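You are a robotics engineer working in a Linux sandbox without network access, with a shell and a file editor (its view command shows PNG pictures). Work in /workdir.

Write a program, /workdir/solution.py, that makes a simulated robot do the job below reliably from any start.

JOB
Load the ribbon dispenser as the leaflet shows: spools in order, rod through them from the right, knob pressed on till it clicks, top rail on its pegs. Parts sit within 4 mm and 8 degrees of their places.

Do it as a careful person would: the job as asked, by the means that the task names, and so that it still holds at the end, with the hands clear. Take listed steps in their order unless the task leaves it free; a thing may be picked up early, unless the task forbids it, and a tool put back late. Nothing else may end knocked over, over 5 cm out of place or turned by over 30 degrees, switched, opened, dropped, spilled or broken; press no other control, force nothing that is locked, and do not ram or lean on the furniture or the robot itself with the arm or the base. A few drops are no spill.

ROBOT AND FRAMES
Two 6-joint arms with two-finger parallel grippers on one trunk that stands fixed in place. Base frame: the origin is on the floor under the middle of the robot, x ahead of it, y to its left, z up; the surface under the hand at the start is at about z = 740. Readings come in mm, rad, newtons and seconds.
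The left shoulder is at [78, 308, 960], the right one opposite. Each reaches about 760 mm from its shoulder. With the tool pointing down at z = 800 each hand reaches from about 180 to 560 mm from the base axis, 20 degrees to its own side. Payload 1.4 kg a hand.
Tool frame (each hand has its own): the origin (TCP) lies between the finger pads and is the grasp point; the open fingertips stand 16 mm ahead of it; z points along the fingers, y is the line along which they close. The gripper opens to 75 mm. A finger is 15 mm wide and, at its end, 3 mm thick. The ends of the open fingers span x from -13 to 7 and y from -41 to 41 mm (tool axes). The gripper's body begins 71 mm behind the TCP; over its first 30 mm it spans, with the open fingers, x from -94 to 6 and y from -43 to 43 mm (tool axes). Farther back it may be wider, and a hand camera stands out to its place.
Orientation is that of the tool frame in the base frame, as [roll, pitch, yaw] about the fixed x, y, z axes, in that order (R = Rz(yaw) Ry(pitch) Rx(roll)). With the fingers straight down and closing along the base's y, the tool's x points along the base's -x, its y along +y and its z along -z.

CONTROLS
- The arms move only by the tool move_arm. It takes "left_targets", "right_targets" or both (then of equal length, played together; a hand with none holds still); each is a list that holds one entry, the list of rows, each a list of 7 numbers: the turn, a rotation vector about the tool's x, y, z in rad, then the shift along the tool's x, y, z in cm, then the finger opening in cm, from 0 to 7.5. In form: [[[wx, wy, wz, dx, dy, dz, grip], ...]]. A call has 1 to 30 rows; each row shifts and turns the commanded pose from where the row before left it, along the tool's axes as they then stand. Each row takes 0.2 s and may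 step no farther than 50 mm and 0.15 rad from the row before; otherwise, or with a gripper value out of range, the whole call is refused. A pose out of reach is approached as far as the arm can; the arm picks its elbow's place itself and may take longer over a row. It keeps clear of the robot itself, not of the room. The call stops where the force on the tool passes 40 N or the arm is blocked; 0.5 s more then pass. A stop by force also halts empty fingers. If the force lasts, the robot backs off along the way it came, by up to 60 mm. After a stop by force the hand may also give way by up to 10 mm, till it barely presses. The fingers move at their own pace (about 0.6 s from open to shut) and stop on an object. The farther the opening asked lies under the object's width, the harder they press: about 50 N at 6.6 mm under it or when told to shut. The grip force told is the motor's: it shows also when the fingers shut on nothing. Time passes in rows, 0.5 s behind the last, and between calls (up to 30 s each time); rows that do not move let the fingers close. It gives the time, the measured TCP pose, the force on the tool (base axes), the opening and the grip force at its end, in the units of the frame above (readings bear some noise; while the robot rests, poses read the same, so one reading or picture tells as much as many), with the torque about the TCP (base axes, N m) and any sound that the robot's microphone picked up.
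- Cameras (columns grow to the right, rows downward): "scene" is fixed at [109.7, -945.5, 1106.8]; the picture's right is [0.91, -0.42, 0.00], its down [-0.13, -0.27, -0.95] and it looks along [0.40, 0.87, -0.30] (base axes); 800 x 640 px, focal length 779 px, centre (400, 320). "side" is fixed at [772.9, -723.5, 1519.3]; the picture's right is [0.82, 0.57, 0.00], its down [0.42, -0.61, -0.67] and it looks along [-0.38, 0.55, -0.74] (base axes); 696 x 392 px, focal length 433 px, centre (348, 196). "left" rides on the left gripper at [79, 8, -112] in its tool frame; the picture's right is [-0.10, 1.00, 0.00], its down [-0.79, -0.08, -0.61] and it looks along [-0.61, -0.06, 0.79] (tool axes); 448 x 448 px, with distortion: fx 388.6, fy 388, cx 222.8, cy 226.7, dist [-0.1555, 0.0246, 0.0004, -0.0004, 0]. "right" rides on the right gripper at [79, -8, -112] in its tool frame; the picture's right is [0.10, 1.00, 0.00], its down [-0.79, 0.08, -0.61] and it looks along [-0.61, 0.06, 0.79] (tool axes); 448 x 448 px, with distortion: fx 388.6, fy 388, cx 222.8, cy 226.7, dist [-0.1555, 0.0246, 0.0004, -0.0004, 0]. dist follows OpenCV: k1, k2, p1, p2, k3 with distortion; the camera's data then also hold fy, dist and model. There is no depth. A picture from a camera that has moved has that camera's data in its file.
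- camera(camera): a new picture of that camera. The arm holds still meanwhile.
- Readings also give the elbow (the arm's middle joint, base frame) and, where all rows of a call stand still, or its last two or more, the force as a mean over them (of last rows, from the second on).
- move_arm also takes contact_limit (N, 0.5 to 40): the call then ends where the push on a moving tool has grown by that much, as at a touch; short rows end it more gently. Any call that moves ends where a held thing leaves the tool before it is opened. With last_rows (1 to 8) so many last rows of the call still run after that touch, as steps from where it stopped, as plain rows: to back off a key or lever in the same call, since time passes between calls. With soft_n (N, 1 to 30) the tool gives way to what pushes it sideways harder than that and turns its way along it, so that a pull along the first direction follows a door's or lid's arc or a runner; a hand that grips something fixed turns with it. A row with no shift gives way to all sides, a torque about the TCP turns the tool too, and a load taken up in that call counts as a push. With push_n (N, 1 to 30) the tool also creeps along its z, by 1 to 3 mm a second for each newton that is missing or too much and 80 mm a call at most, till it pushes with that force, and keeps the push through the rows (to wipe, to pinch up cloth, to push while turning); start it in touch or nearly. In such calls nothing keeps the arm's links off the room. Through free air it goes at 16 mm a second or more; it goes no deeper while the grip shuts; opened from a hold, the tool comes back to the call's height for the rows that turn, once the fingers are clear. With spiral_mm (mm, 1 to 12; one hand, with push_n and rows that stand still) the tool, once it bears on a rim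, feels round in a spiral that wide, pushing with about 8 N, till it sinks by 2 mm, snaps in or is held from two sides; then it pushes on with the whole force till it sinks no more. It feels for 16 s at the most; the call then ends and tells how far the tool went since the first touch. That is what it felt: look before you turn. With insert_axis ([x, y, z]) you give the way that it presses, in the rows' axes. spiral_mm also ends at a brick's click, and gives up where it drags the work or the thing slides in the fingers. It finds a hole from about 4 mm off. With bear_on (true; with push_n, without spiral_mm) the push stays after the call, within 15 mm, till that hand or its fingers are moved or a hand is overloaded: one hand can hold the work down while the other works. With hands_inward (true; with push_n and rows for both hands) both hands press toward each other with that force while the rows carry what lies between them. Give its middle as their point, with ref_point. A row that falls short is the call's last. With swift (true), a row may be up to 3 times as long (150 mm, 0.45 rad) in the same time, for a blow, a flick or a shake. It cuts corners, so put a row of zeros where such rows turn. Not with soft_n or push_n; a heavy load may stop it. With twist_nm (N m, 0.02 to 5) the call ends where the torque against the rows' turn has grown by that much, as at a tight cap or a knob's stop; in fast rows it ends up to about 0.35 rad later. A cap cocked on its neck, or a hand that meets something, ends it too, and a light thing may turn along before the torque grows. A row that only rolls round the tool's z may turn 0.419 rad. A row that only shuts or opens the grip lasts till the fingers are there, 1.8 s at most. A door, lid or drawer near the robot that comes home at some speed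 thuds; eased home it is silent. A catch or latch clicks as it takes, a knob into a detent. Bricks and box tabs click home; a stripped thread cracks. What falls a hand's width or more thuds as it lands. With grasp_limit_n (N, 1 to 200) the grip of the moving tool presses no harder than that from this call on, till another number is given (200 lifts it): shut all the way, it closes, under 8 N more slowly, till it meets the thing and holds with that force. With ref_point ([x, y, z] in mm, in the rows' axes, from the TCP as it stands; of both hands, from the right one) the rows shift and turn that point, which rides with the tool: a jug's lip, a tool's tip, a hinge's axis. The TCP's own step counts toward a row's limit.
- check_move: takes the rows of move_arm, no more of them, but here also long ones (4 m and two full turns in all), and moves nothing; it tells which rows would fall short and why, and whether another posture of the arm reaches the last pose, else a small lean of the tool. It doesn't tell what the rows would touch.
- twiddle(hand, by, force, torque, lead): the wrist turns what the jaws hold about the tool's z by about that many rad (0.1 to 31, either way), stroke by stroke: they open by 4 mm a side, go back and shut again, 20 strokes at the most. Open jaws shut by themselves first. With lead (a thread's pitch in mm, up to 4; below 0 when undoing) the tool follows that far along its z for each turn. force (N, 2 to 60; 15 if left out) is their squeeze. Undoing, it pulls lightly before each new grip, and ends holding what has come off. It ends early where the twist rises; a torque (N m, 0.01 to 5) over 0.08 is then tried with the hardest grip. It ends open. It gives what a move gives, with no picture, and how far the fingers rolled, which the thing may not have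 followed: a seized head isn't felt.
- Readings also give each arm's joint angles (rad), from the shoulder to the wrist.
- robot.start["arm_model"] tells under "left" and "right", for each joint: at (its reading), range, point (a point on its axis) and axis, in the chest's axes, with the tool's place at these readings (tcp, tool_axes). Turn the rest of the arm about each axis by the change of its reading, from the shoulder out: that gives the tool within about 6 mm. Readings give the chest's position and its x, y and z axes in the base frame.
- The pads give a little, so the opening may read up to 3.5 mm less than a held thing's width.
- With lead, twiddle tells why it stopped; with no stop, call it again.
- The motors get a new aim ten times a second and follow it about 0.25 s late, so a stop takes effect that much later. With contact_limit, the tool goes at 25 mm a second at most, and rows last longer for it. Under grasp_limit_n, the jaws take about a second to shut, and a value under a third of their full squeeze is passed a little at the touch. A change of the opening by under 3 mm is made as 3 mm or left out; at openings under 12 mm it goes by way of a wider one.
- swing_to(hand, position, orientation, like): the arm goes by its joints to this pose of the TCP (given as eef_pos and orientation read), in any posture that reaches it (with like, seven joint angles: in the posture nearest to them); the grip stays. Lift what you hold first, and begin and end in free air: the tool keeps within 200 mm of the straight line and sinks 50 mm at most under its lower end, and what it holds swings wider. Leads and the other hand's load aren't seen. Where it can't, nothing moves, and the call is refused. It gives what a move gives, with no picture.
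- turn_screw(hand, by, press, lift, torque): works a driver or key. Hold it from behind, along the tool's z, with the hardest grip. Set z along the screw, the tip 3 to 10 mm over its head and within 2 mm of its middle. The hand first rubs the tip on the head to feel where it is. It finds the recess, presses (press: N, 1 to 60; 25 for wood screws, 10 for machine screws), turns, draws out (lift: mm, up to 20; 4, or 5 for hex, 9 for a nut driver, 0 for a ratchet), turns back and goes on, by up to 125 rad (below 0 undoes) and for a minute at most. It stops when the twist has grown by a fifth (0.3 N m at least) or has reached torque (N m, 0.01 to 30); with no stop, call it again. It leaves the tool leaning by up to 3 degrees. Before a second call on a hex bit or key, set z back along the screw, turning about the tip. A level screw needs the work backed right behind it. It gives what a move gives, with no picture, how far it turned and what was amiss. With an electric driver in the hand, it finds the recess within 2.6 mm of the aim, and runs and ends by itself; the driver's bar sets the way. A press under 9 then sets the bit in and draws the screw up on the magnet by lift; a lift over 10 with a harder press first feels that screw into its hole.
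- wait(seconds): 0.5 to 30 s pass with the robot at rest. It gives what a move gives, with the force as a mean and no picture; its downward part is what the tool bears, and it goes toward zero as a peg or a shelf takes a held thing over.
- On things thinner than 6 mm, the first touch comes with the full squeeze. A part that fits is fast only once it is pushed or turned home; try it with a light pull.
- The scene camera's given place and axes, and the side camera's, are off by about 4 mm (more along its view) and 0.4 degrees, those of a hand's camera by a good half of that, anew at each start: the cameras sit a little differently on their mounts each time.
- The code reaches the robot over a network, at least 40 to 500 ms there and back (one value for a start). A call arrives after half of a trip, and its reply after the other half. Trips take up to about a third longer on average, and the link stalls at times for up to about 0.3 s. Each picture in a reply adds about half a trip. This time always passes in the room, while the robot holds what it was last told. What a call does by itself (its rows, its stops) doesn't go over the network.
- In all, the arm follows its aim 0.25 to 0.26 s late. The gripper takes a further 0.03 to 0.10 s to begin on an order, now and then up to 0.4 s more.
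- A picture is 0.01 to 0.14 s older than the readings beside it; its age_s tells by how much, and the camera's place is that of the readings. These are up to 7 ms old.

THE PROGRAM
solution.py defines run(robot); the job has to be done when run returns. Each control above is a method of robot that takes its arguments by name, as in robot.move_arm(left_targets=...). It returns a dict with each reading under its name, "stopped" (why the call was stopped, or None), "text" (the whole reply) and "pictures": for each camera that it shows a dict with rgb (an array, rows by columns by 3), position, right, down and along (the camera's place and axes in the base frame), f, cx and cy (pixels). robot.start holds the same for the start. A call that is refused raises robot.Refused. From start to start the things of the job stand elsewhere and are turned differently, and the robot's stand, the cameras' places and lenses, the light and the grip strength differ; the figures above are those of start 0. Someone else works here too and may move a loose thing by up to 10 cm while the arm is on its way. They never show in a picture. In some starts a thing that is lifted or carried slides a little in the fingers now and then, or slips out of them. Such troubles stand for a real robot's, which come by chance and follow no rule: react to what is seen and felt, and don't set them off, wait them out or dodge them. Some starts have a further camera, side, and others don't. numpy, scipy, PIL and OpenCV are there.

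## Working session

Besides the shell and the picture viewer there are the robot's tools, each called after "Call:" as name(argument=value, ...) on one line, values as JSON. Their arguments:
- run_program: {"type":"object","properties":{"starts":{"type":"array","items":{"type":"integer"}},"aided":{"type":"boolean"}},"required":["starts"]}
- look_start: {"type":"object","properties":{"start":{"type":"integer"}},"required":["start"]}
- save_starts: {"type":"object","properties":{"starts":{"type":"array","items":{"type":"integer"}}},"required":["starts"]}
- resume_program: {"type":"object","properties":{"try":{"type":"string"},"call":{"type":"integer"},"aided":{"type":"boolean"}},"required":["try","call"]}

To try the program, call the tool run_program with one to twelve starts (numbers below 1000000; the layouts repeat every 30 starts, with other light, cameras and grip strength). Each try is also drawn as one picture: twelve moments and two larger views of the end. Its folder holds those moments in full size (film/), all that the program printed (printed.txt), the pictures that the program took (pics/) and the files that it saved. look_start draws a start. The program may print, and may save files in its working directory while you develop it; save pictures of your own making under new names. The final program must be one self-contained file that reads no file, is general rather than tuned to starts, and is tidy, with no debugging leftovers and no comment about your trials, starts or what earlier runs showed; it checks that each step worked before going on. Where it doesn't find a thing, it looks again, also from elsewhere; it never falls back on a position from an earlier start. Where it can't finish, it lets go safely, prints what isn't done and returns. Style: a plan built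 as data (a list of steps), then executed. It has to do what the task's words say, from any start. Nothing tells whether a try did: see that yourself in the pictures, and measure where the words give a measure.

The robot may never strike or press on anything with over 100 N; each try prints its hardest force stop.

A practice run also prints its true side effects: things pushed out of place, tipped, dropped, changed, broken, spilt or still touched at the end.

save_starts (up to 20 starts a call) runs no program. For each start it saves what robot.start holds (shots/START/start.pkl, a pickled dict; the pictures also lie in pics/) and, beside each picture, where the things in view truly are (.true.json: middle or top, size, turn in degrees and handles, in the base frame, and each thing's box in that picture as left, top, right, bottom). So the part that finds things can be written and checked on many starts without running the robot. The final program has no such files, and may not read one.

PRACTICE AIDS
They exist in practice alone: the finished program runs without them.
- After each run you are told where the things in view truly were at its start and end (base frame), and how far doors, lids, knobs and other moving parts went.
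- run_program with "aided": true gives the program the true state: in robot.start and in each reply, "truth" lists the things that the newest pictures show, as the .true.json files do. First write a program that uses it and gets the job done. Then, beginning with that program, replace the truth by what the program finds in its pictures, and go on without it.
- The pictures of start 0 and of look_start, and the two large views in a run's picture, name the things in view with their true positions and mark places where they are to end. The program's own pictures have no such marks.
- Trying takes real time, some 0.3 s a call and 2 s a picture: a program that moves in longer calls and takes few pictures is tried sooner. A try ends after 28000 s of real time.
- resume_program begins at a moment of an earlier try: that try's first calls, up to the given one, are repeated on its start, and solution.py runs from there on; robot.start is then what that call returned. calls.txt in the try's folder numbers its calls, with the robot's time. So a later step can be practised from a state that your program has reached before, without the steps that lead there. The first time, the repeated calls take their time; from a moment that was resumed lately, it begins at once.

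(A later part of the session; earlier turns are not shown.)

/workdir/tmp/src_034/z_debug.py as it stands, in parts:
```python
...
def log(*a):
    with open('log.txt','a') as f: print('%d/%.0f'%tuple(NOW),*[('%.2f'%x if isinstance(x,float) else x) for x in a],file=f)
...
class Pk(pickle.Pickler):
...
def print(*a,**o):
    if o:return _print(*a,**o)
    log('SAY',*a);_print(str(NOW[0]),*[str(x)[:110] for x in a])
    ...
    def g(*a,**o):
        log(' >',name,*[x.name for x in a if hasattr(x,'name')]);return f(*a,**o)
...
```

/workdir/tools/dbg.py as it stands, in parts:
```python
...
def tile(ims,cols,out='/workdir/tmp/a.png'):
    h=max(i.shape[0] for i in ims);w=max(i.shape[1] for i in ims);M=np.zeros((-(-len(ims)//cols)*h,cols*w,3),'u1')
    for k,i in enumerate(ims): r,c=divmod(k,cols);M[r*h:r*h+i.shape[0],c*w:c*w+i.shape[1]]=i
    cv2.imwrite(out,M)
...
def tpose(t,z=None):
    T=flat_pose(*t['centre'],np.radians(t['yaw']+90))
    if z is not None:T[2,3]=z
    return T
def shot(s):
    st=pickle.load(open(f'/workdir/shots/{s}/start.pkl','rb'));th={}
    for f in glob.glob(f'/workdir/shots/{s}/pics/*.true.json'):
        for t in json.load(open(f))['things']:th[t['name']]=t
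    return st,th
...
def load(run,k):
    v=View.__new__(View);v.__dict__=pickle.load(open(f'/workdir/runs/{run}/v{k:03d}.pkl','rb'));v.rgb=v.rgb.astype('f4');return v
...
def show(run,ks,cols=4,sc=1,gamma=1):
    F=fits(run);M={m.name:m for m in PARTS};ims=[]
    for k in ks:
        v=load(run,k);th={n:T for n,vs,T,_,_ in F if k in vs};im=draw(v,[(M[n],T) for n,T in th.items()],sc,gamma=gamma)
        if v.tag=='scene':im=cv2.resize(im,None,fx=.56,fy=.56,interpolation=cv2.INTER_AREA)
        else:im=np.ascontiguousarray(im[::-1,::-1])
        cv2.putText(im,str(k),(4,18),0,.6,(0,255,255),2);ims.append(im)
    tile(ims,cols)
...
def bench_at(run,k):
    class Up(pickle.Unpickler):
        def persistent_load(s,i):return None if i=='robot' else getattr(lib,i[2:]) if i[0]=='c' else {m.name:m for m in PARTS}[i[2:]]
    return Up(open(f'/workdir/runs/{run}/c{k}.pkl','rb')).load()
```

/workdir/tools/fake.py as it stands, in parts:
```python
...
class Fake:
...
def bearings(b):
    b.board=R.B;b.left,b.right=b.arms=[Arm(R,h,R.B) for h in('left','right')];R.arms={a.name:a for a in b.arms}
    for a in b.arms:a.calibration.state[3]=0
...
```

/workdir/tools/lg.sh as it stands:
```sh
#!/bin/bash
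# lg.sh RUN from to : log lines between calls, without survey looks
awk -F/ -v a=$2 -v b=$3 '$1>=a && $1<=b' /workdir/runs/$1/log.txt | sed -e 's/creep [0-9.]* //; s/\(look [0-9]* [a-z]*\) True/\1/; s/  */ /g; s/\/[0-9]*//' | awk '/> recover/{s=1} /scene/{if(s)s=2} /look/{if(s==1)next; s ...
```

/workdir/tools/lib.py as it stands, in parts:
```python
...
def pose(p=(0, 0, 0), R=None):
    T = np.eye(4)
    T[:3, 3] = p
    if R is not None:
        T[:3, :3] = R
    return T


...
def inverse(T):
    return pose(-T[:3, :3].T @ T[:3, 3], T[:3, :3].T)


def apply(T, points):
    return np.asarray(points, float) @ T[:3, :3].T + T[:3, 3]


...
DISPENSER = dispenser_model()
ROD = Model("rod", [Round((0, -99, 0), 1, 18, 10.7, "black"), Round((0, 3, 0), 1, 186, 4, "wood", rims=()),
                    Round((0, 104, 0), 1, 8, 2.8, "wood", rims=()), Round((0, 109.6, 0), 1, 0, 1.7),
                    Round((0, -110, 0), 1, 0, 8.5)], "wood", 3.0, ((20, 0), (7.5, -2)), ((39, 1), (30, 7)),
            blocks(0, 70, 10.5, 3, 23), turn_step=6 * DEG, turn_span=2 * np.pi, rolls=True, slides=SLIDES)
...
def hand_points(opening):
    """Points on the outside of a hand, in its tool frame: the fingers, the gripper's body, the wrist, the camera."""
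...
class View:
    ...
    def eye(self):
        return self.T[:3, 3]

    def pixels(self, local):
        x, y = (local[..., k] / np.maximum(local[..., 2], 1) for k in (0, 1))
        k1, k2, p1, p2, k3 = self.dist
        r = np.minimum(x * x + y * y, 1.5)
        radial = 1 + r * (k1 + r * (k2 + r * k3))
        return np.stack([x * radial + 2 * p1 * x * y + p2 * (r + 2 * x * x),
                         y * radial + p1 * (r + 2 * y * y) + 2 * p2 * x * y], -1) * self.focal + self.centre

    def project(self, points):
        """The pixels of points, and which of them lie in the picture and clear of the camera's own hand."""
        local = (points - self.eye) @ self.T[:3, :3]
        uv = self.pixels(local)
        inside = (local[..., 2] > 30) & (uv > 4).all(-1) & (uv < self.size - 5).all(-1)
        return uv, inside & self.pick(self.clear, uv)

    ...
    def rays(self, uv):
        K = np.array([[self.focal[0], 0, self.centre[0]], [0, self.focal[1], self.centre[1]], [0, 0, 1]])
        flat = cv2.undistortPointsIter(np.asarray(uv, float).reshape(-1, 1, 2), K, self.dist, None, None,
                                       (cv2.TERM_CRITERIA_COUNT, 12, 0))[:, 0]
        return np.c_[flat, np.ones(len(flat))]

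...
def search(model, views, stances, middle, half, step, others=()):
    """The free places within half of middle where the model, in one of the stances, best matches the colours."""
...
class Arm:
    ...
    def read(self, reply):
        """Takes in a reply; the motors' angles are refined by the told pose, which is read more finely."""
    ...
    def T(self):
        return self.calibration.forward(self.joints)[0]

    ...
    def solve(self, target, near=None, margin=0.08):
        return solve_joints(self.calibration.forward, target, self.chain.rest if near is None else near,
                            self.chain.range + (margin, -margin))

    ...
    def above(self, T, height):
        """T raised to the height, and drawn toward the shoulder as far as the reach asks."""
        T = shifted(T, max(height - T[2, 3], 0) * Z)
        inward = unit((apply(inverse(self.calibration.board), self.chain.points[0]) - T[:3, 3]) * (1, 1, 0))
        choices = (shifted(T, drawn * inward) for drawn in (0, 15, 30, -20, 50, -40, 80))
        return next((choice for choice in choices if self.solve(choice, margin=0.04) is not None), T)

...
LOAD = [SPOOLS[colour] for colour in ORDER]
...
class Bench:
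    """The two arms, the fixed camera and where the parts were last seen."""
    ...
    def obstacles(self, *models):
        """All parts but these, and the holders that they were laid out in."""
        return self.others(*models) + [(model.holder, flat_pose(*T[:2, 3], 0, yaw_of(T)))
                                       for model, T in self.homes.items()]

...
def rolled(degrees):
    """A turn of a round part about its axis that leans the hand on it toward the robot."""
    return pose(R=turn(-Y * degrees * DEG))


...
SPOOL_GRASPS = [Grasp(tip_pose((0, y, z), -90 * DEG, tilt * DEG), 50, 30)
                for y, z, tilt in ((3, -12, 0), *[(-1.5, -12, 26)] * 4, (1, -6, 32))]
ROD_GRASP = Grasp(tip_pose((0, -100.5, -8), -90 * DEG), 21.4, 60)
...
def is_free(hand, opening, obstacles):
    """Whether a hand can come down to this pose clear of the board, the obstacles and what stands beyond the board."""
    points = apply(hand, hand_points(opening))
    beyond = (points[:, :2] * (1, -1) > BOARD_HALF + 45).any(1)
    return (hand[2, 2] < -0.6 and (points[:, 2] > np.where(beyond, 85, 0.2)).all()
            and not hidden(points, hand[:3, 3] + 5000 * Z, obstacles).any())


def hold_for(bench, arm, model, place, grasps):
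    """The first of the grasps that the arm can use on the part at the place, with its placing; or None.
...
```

```bash
cd /workdir; tools/lg.sh 035_start1063 215 440 | grep -v "fit dispenser\| fit [a-z]* spool\|fit knob" | cut -c1-115 | head -60
```

```text
216 look 47 right [-3.4 2.7 -2.8 0.3 0.4 -0.1] at [ 98. -340. 98.] grip 72.70
216 fit rod [ 0.3 -0.1 -0. 0. -0. -0.2] sup 0.72 merit 0.65 n 79
216 > grip right rod
220 look 48 right [-1.7 -0.4 4.8 -0.4 -0.8 -0.1] at [ 106. -341. 31.] grip 49.80
220 fit rod [ 4.3 -0.7 -0. 0. -0. -4.7] sup 0.40 merit 0.30 n 83
220 SAY push the rod through: the rod doesn't show between the fingers
220 > recover push the rod through
220 > free_hands
248 scene 57
248 fit rod [ 4.9 1.1 -0. 0. -0. -1.6] sup 0.39 merit 0.19 n 736
248 FIND rod [ 129.3 -241.6 13.3] yaw -15.78 pitch -5.68 sup 0.86 merit 0.74
248 FIND rod [-75.5 77.6 29. ] yaw -178.36 pitch 5.58 sup 0.40 merit 0.30
253 look 58 right [ 1.7 -2.1 0.9 -0.3 -0.2 -0.1] at [ 94. -331. 98.] grip 74.80
253 fit rod [-0.5 -2.3 -0.7 1.9 -0.5 0.6] sup 0.78 merit 0.68 n 78
253 > grip right rod
257 look 59 right [ 0.9 -0.1 0.7 -0.1 -0.1 0.1] at [ 101. -341. 29.] grip 49.80
257 fit rod [-0.7 -0.5 1.9 0.1 -0. 0.2] sup 0.73 merit 0.63 n 82
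258 at rod 110.00 [ 258.93 -197.14 7.82] [-3.5 0.9 -0.2]
262 SAY push the rod through: STAGED slip of rod, hand at [-105. -268. 109.], opening 0
262 > recover push the rod through
262 > free_hands
290 scene 68
290 fit rod [-0.4 -0.3 4.2 0.6 -0.2 -0.9] sup 0.24 merit 0.02 n 683
290 FIND rod [ 78.7 270.7 5.8] yaw -178.55 pitch -1.46 sup 0.47 merit 0.27
290 FIND rod [-128.7 64.4 29.5] yaw 178.66 pitch 5.62 sup 0.55 merit 0.38
290 fit rod [ 0.6 14.7 -1.2 -1.4 0. -0.6] sup 0.56 merit 0.46 n 149
294 look 69 right [ 0.1 0. -0.1 0.1 0.1 -0. ] at [-145. 58. 137.] grip 75.00
294 > carry_plan
297 look 70 right [-0.6 -0.1 0.1 0.1 -0.1 0.1] at [-102. 55. 98.] grip 75.00
297 > grip right dispenser
301 look 71 right [-0.1 -1. 0.2 -0. 0. -0. ] at [-103. 56. 35.] grip 75.00
310 look 72 right [ 0.8 -1. 0.1 0. 0.1 -0.2] at [-103. 76. 137.] grip 74.80
311 > lay_ready right rod
314 look 73 right [-0.7 -0.8 -0.1 0.1 0.1 0.1] at [-140. 159. 87.] grip 74.80
314 fit rod [ 0.3 3.9 0.8 2.7 -0. 1.1] sup 0.30 merit 0.05 n 80
314 FIND rod [-220.3 128.2 7.6] yaw 178.49 pitch -2.15 sup 0.38 merit 0.13
314 FIND rod [-53.5 143.9 39.1] yaw -84.52 pitch -6.19 sup 0.42 merit 0.10
314 SAY push the rod through: the rod isn't where it was seen
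314 > recover push the rod through
314 > free_hands
342 scene 82
342 fit rod [-0.3 8.3 2.4 2.8 -0.1 0.4] sup 0.21 merit 0.01 n 486
342 FIND rod [ 79.1 270.5 5.2] yaw -178.67 pitch -1.17 sup 0.46 merit 0.25
342 FIND rod [-85.3 79. 26.6] yaw 176.27 pitch 9.31 sup 0.37 merit 0.27
342 fit rail [ 0. -0. -0.1 0. 0. -0. ] sup 0.69 merit 0.43 n 819
345 look 83 left [ 0.1 -0. -0. -0.2 -0. -0. ] at [-153. 261. 152.] grip 74.50
347 look 84 right [ 0.1 -0.2 -0.4 0. 0.1 0. ] at [-146. -256. 155.] grip 74.80
350 look 85 left [-0.1 0.4 0. -0. 0.1 0. ] at [-66. 339. 156.] grip 74.50
352 look 86 right [ 0.1 -0.2 -0.2 -0.1 -0. -0. ] at [ -65. -341. 153.] grip 74.80
355 look 87 left [-0.1 -0.3 -0.5 -0.1 0.1 -0.1] at [ 37. 176. 147.] grip 74.50
357 look 88 right [-0.2 -0. -0.4 0. 0. -0. ] at [ 53. -158. 154.] grip 74.80
360 look 89 left [ 1. -0.3 -0.2 -0.1 -0. 0.1] at [-91. 156. 155.] grip 74.50
362 look 90 right [-0.1 -0.3 0. -0. -0. 0. ] at [ -88. -155. 155.] grip 74.80
363 scene 91
363 fit rod [ 0.6 4.6 1. 1.6 -0.1 -0. ] sup 0.11 merit 0.01 n 929
363 FIND rod [-107. -134.4 20.2] yaw -179.37 pitch 1.54 sup 0.57 merit 0.34
363 FIND rod [-107.2 -130.1 19.2] yaw -179.58 pitch 3.48 sup 0.63 merit 0.38
363 fit rod [-0.1 0.9 -0.8 -1.9 -0. -0.2] sup 0.66 merit 0.39 n 935
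363 fit rod [-0. 0.1 -0.1 -0. -0. 0. ] sup 0.63 merit 0.38 n 933
367 look 92 right [ 0.6 -0. 0.2 0.1 0.1 0. ] at [-101. 73. 134.] grip 74.80
```

```bash
cd /workdir; grep " right " runs/035_start1063/log.txt | grep look | head -12 | cut -c1-120; awk '$1>=212 && $1<=222' runs/035_start1063/moves.txt; cd tools; python3 -c "
from dbg import *
show('035_start1063',[46,47,48,58],4,1)"
```

```text
6/16  look 1 right True [10.7 -0.1  1.9 -0.9 -3.6  0.3] creep 0.1 at [-125. -321.  154.] grip 75.00
11/24  look 3 right True [-0.5 -2.1 -1.6  0.1  0.1 -0.2] creep 0.1 at [   2. -304.  156.] grip 75.00
16/30  look 5 right True [ 0.5  0.9 -0.4  0.3  0.   0.2] creep 0.1 at [   4. -238.  153.] grip 75.00
21/36  look 7 right True [ 0.4  0.6 -0.2  0.2 -0.3  0. ] creep 0.2 at [  -2. -111.  154.] grip 75.00
26/75  look 9 right True [-0.4 -0.6 -0.1 -0.   0.1 -0.1] creep 0.1 at [-81. -45. 136.] grip 75.00
29/80  look 10 right True [ 0.   1.  -0.1  0.1  0.1 -0.1] creep 0.1 at [-79.  -1. 102.] grip 75.00
33/88  look 11 right True [-0.2 -1.1  0.3  0.   0.2 -0.1] creep 0.6 at [-79.  -2.  38.] grip 75.00
43/109  look 12 right True [ 0.8 -0.2  0.   0.4  0.  -0.1] creep 0.2 at [-145.   57.  137.] grip 72.70
138/357  look 29 right True [-0.2  0.1 -0.2  0.  -0.1 -0. ] creep 0.1 at [-137. -321.  153.] grip 72.70
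143/365  look 31 right True [-0.   0.1 -0.1 -0.1  0.1 -0.1] creep 0.0 at [   4. -301.  154.] grip 72.70
148/371  look 33 right True [-0.   0.6  0.1  0.1 -0.   0. ] creep 0.2 at [   0. -237.  155.] grip 72.70
153/377  look 35 right True [ 0.5 -0.2  0.  -0.  -0.1  0. ] creep 0.1 at [   0. -112.  154.] grip 72.70
214 right 22 [ 4.  -1.9  8.1 -0.6 -1.3 -0.2] F [ 1.  -0.4  1.5]
217 right 6 [-2.2 -2.1 -3.3  0.2  0.6 -0.3] F [ 4.1 -2.3 -1.1]
218 right 19 [-0.2 -0.5 -2.   0.2  0.5 -0.1] F [-6.5  3.8 -0.8]
```

View /workdir/tmp/a.png

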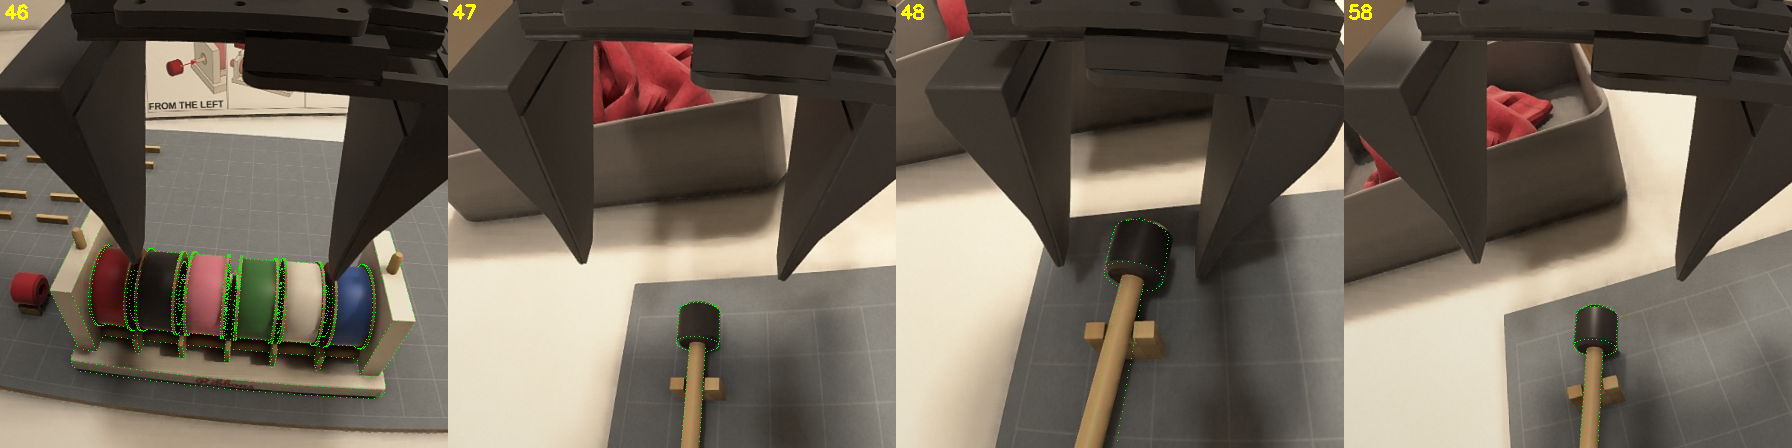

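```bash
cd /workdir/tools; cat > /tmp/v2.py <<'E'
import fake,lib
from fake import *
out=[]
for n in range(30):
    F=Fake(n);b=Bench(F);fake.R=F;fake.bearings(b);b.places=dict(F.world);b.homes=dict(F.world)
    P=b.places[ROD];g=hold_for(b,b.right,ROD,P,[ROD_GRASP]);H=P@g.hand
    hov=b.right.above(H@pose(-40*Z),H[2,3]+65)
    row=[n,round(np.degrees(np.arccos(-H[2,2]))),b.right.solve(H)[2].round(2),b.right.solve(hov)[2].round(2)]
    worst=(9,)
    for slot,sp in enumerate(LOAD):
        P=b.places[sp];g=hold_for(b,b.left,sp,P,[SPOOL_GRASPS[slot]]);H=P@g.hand;hov=b.left.above(H@pose(-40*Z),H[2,3]+65)
        worst=min(worst,(b.left.solve(hov)[2].round(2),sp.name))
    out.append(row+[worst])
for r in sorted(out,key=lambda r:r[3])[:12]:print(r)
print(sorted((r[4],r[0]) for r in out)[:6])
b=bench_at('035_start1063',11);P=b.places[ROD];g=hold_for(b,b.right,ROD,P,[ROD_GRASP]);H=P@g.hand;hov=b.right.above(H@pose(-40*Z),H[2,3]+65)
print(np.degrees(np.arccos(-H[2,2])),b.right.solve(H),b.right.solve(hov),hov[:3,3],H[:3,3])
for roll in (0,8,15,22,30):
    H=P@rolled(roll)@ROD_GRASP.T;q=b.right.solve(H);print(roll,None if q is None else q[2],is_free(H,ROD_GRASP.opening,b.obstacles(ROD)),apply(H,hand_points(49.4))[:,2].min(), apply(H,hand_points(49.4))[(apply(H,hand_points(49.4))[:,1]<-425)][:,2].min())
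E
PYTHONPATH=.:$PYTHONPATH python3 /tmp/v2.py; cd ..; for r in runs/03[345]_*; do awk -v r=$r '/> grip/{g=$0;n=1;next} n&&/ look /{n=0; s=$0; sub(/.*(True|False) \[/,"",s); sub(/\].*/,"",s); split(s,a," "); m=sqrt(a[1]^2+a[2]^2+a[3]^2); if(m>2)print r,g,m}' $r/log.txt; done
```

```text
[29, 0, np.float64(0.79), np.float64(0.59), (np.float64(1.12), 'red spool')]
[13, 15, np.float64(0.73), np.float64(0.7), (np.float64(0.65), 'red spool')]
[9, 15, np.float64(0.77), np.float64(0.74), (np.float64(0.84), 'red spool')]
[16, 8, np.float64(0.89), np.float64(0.8), (np.float64(1.0), 'red spool')]
[11, 0, np.float64(0.98), np.float64(0.84), (np.float64(1.01), 'green spool')]
[5, 0, np.float64(0.99), np.float64(0.85), (np.float64(1.06), 'red spool')]
[21, 8, np.float64(0.94), np.float64(0.87), (np.float64(0.57), 'red spool')]
[7, 8, np.float64(0.96), np.float64(0.88), (np.float64(0.77), 'red spool')]
[12, 8, np.float64(0.96), np.float64(0.89), (np.float64(0.89), 'red spool')]
[22, 0, np.float64(1.06), np.float64(0.93), (np.float64(1.09), 'red spool')]
[0, 8, np.float64(1.02), np.float64(0.95), (np.float64(0.79), 'red spool')]
[8, 15, np.float64(0.96), np.float64(0.95), (np.float64(0.91), 'red spool')]
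[((np.float64(0.57), 'red spool'), 21), ((np.float64(0.59), 'red spool'), 3), ((np.float64(0.65), 'red spool'), 13), ((np.float64(0.76), 'green spool'), 24), ((np.float64(0.77), 'red spool'), 7), ((np.float64(0.79), 'red spool'), 0)]
14.999999999999996 [-0.5   1.33  0.56  1.09  1.47  1.07] [-0.51  1.22  0.51  1.24  1.47  1.06] [  97.51 -340.87   92.67] [ 107.86 -340.87   27.67]
0 None True 12.091136776803635 98.94113677680365
8 None True 8.70125239139568 92.18787086610489
15 0.555123818432743 True 5.902353064695042 85.12005811423165
22 0.9472123687720309 False 3.2477360223945446 77.08057777069564
30 1.2109136842263994 False 0.26980831521795423 66.85714367577431
runs/033_start73 192/537  > grip right rod 3.25883
runs/033_start76 64/172  > grip left red spool 2.7
runs/033_start81 178/533  > grip right rod 2.0025
runs/034_start1032 46/132  > grip left red spool 2.14009
runs/034_start1033 47/138  > grip left red spool 2.43926
runs/034_start1033 237/739  > grip right rod 2.22935
runs/035_start1063 72/195  > grip left black spool 2.0445
runs/035_start1063 216/571  > grip right rod 5.10784
```

```bash
cd /workdir/tools; cat > /tmp/v2.py <<'E'
from dbg import *
for n in range(30):
    st,th=shot(n);B=tpose(th['grey project board'],746)
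    for k,t in th.items():
        if not any(w in k for w in('spool','knob','rail','board','dispenser','shirt')):
            print(n,k,apply(inverse(B),t['centre']).round(),t.get('size'),round(t['yaw']-th['grey project board']['yaw']))
E
PYTHONPATH=.:$PYTHONPATH python3 /tmp/v2.py; grep -B3 -A12 "SAY" ../runs/033_start73/log.txt | grep -v "fit dispenser" | cut -c1-140 | head -24
```

```text
197/548   fit rod [-0.5  0.2  0.  -0.  -0.   0.5] sup 0.71 merit 0.55 n 82
204/571  look 40 right True [-2.1  1.4  3.2 -0.3 -0.6  0. ] creep 4.4 at [ 101. -336.   23.] grip 49.60
204/571   fit rod [ 0.2 -0.9  0.  -0.  -0.   0.5] sup 0.66 merit 0.53 n 80
204/571 SAY push the rod through: the right hand can't reach far enough
204/571  > recover push the rod through
204/571  > free_hands
214/592  look 41 left True [ 0.8  1.2 -0.4  0.  -0.   0.2] creep 0.7 at [-69. 385. 155.] grip 75.10
216/593  look 42 right True [ 1.2  0.5 -0.4 -0.   0.  -0. ] creep 0.1 at [-135. -318.  153.] grip 74.80
219/600  look 43 left True [ 0.3 -0.6  0.1 -0.1  0.1  0. ] creep 0.1 at [  6. 299. 157.] grip 75.10
221/601  look 44 right True [ 1.5  1.   0.1 -0.1 -0.1  0.1] creep 0.1 at [   3. -301.  154.] grip 74.80
224/606  look 45 left True [ 1.4 -0.2 -0.8 -0.1 -0.   0. ] creep 0.9 at [  4. 236. 156.] grip 75.10
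226/607  look 46 right True [ 0.1  1.8 -0.2 -0.   0.1  0.2] creep 0.8 at [   1. -238.  153.] grip 74.80
229/612  look 47 left True [ -3.3   2.8 -11.8   1.5   1.9   0. ] creep 12.9 at [  3. 135. 147.] grip 75.10
231/614  look 48 right True [-0.2 -1.2  0.3  0.  -0.2  0.1] creep 0.7 at [   0. -113.  154.] grip 74.80
232/614  scene 49
```

```bash
cd /workdir/tools; cat > /tmp/v2.py <<'E'
from dbg import *
import re
def hit(v,uv,z):
    w=v.rays(np.array([447-uv[0],447-uv[1]],float))[0]@v.T[:3,:3].T;return (v.eye+w*(z-v.eye[2])/w[2]).round()
v=load('035_start1063',47)
print([hit(v,p,74) for p in((10,152),(140,126),(325,96))],[hit(v,p,-6) for p in((25,220),(320,188))])
ims=[];seen=set()
for run in sorted(glob.glob('/workdir/runs/03[1345]_*'))[::-1]:
    s=int(run.split('start')[1])%30
    L=open(run+'/log.txt').read()
    m=re.search(r'push the rod through real.*?look (\d+) right',L,re.S)
    if s in seen or not m:continue
    seen.add(s);v=load(run.split('/')[-1],int(m.group(1)));im=v.rgb[:,:,::-1].astype('u1').copy()
    for y,c in((-425,(0,255,0)),(-445,(0,255,255))):
        for u in v.pixels(apply(inverse(v.T),np.array([(x,y,74.) for x in range(-100,300,4)]))):cv2.circle(im,(int(u[0]),int(u[1])),1,c,-1)
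    im=np.ascontiguousarray(im[::-1,::-1][:300]);cv2.putText(im,str(s),(4,24),0,.9,(0,255,255),2);ims.append((s,cv2.resize(im,None,fx=.68,fy=.68,interpolation=cv2.INTER_AREA)))
tile([i for _,i in sorted(ims,key=lambda a:a[0])],6)
E
PYTHONPATH=.:$PYTHONPATH python3 /tmp/v2.py
```

```text
[array([ 291., -457.,   74.]), array([ 177., -453.,   74.]), array([  60., -450.,   74.])] [array([ 342., -460.,   -6.]), array([  71., -455.,   -6.])]
```

View /workdir/tmp/a.png

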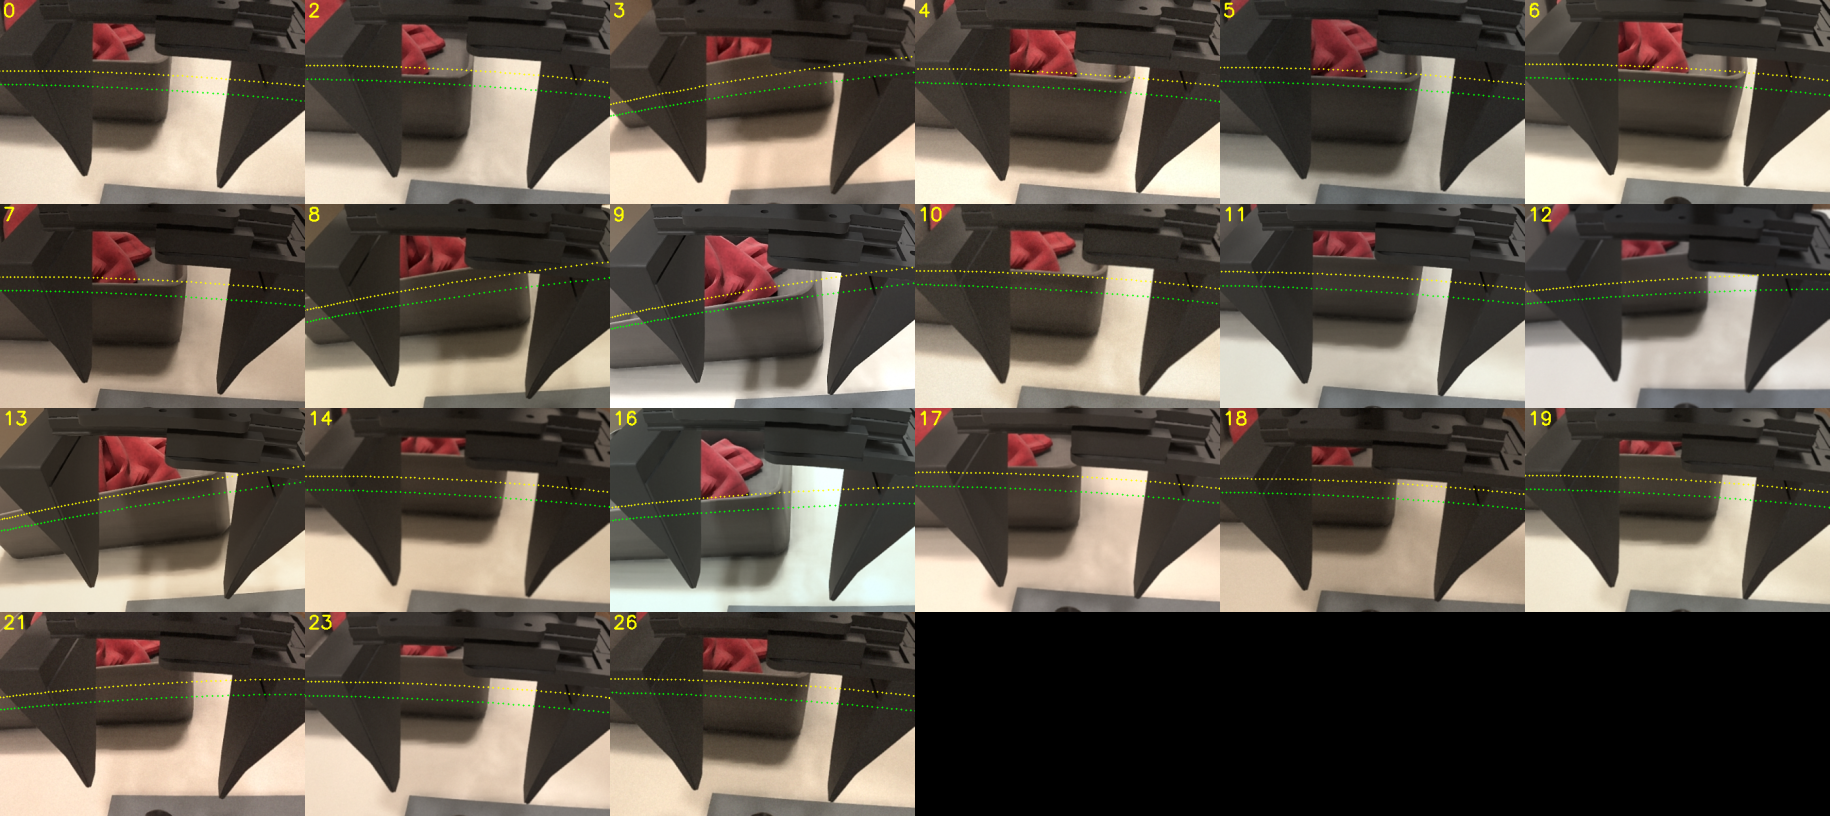

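```bash
cd /workdir; tools/lg.sh 035_start1043 174 226 | grep "blue\|scene" | head; cd tools; python3 -c "
from dbg import *
import re
L=open('/workdir/runs/035_start1043/log.txt').read().split('STAGED slip')[1]
k=int(re.search(r'scene (\d+)',L).group(1));print(k)
ims=[np.ascontiguousarray(load('035_start1043',j).rgb[::-1,::-1,::-1].astype('u1')) for j in (k-2,k-1)]
v=load('035_start1043',k);D=bench_at('035_start1043',8).places[DISPENSER];u=v.project(apply(D,np.array([0,-40,50.])))[0].astype(int)
ims.append(cv2.resize(v.rgb[u[1]-75:u[1]+75,u[0]-75:u[0]+75,::-1].astype('u1'),None,fx=3,fy=3,interpolation=cv2.INTER_CUBIC))
tile(ims,3)"
```

```text
176 SAY load the blue spool: STAGED slip of blue spool, hand at [ 35. -83. 113.], opening 0
176 > recover load the blue spool
204 scene 44
204 fit blue spool [ 0.2 0.2 -0. -0. -0. 3. ] sup 0.17 merit 0.01 n 692
204 FIND blue spool [168.8 177. 7. ] yaw -30.12 pitch 76.77 sup 0.29 merit 0.05
204 FIND blue spool [ 29.4 -39.3 50.1] yaw -5.55 pitch 37.39 sup 0.54 merit 0.16
225 scene 53
225 fit blue spool [ 0.2 -0.3 0. -0. -0. 4.6] sup 0.17 merit 0.01 n 1273
225 FIND blue spool [ 64. -50.4 26. ] yaw 72.37 pitch 4.07 sup 0.27 merit 0.05
225 FIND blue spool [ 32.1 -72. 50.1] yaw 11.25 pitch 36.90 sup 0.45 merit 0.18
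44
```

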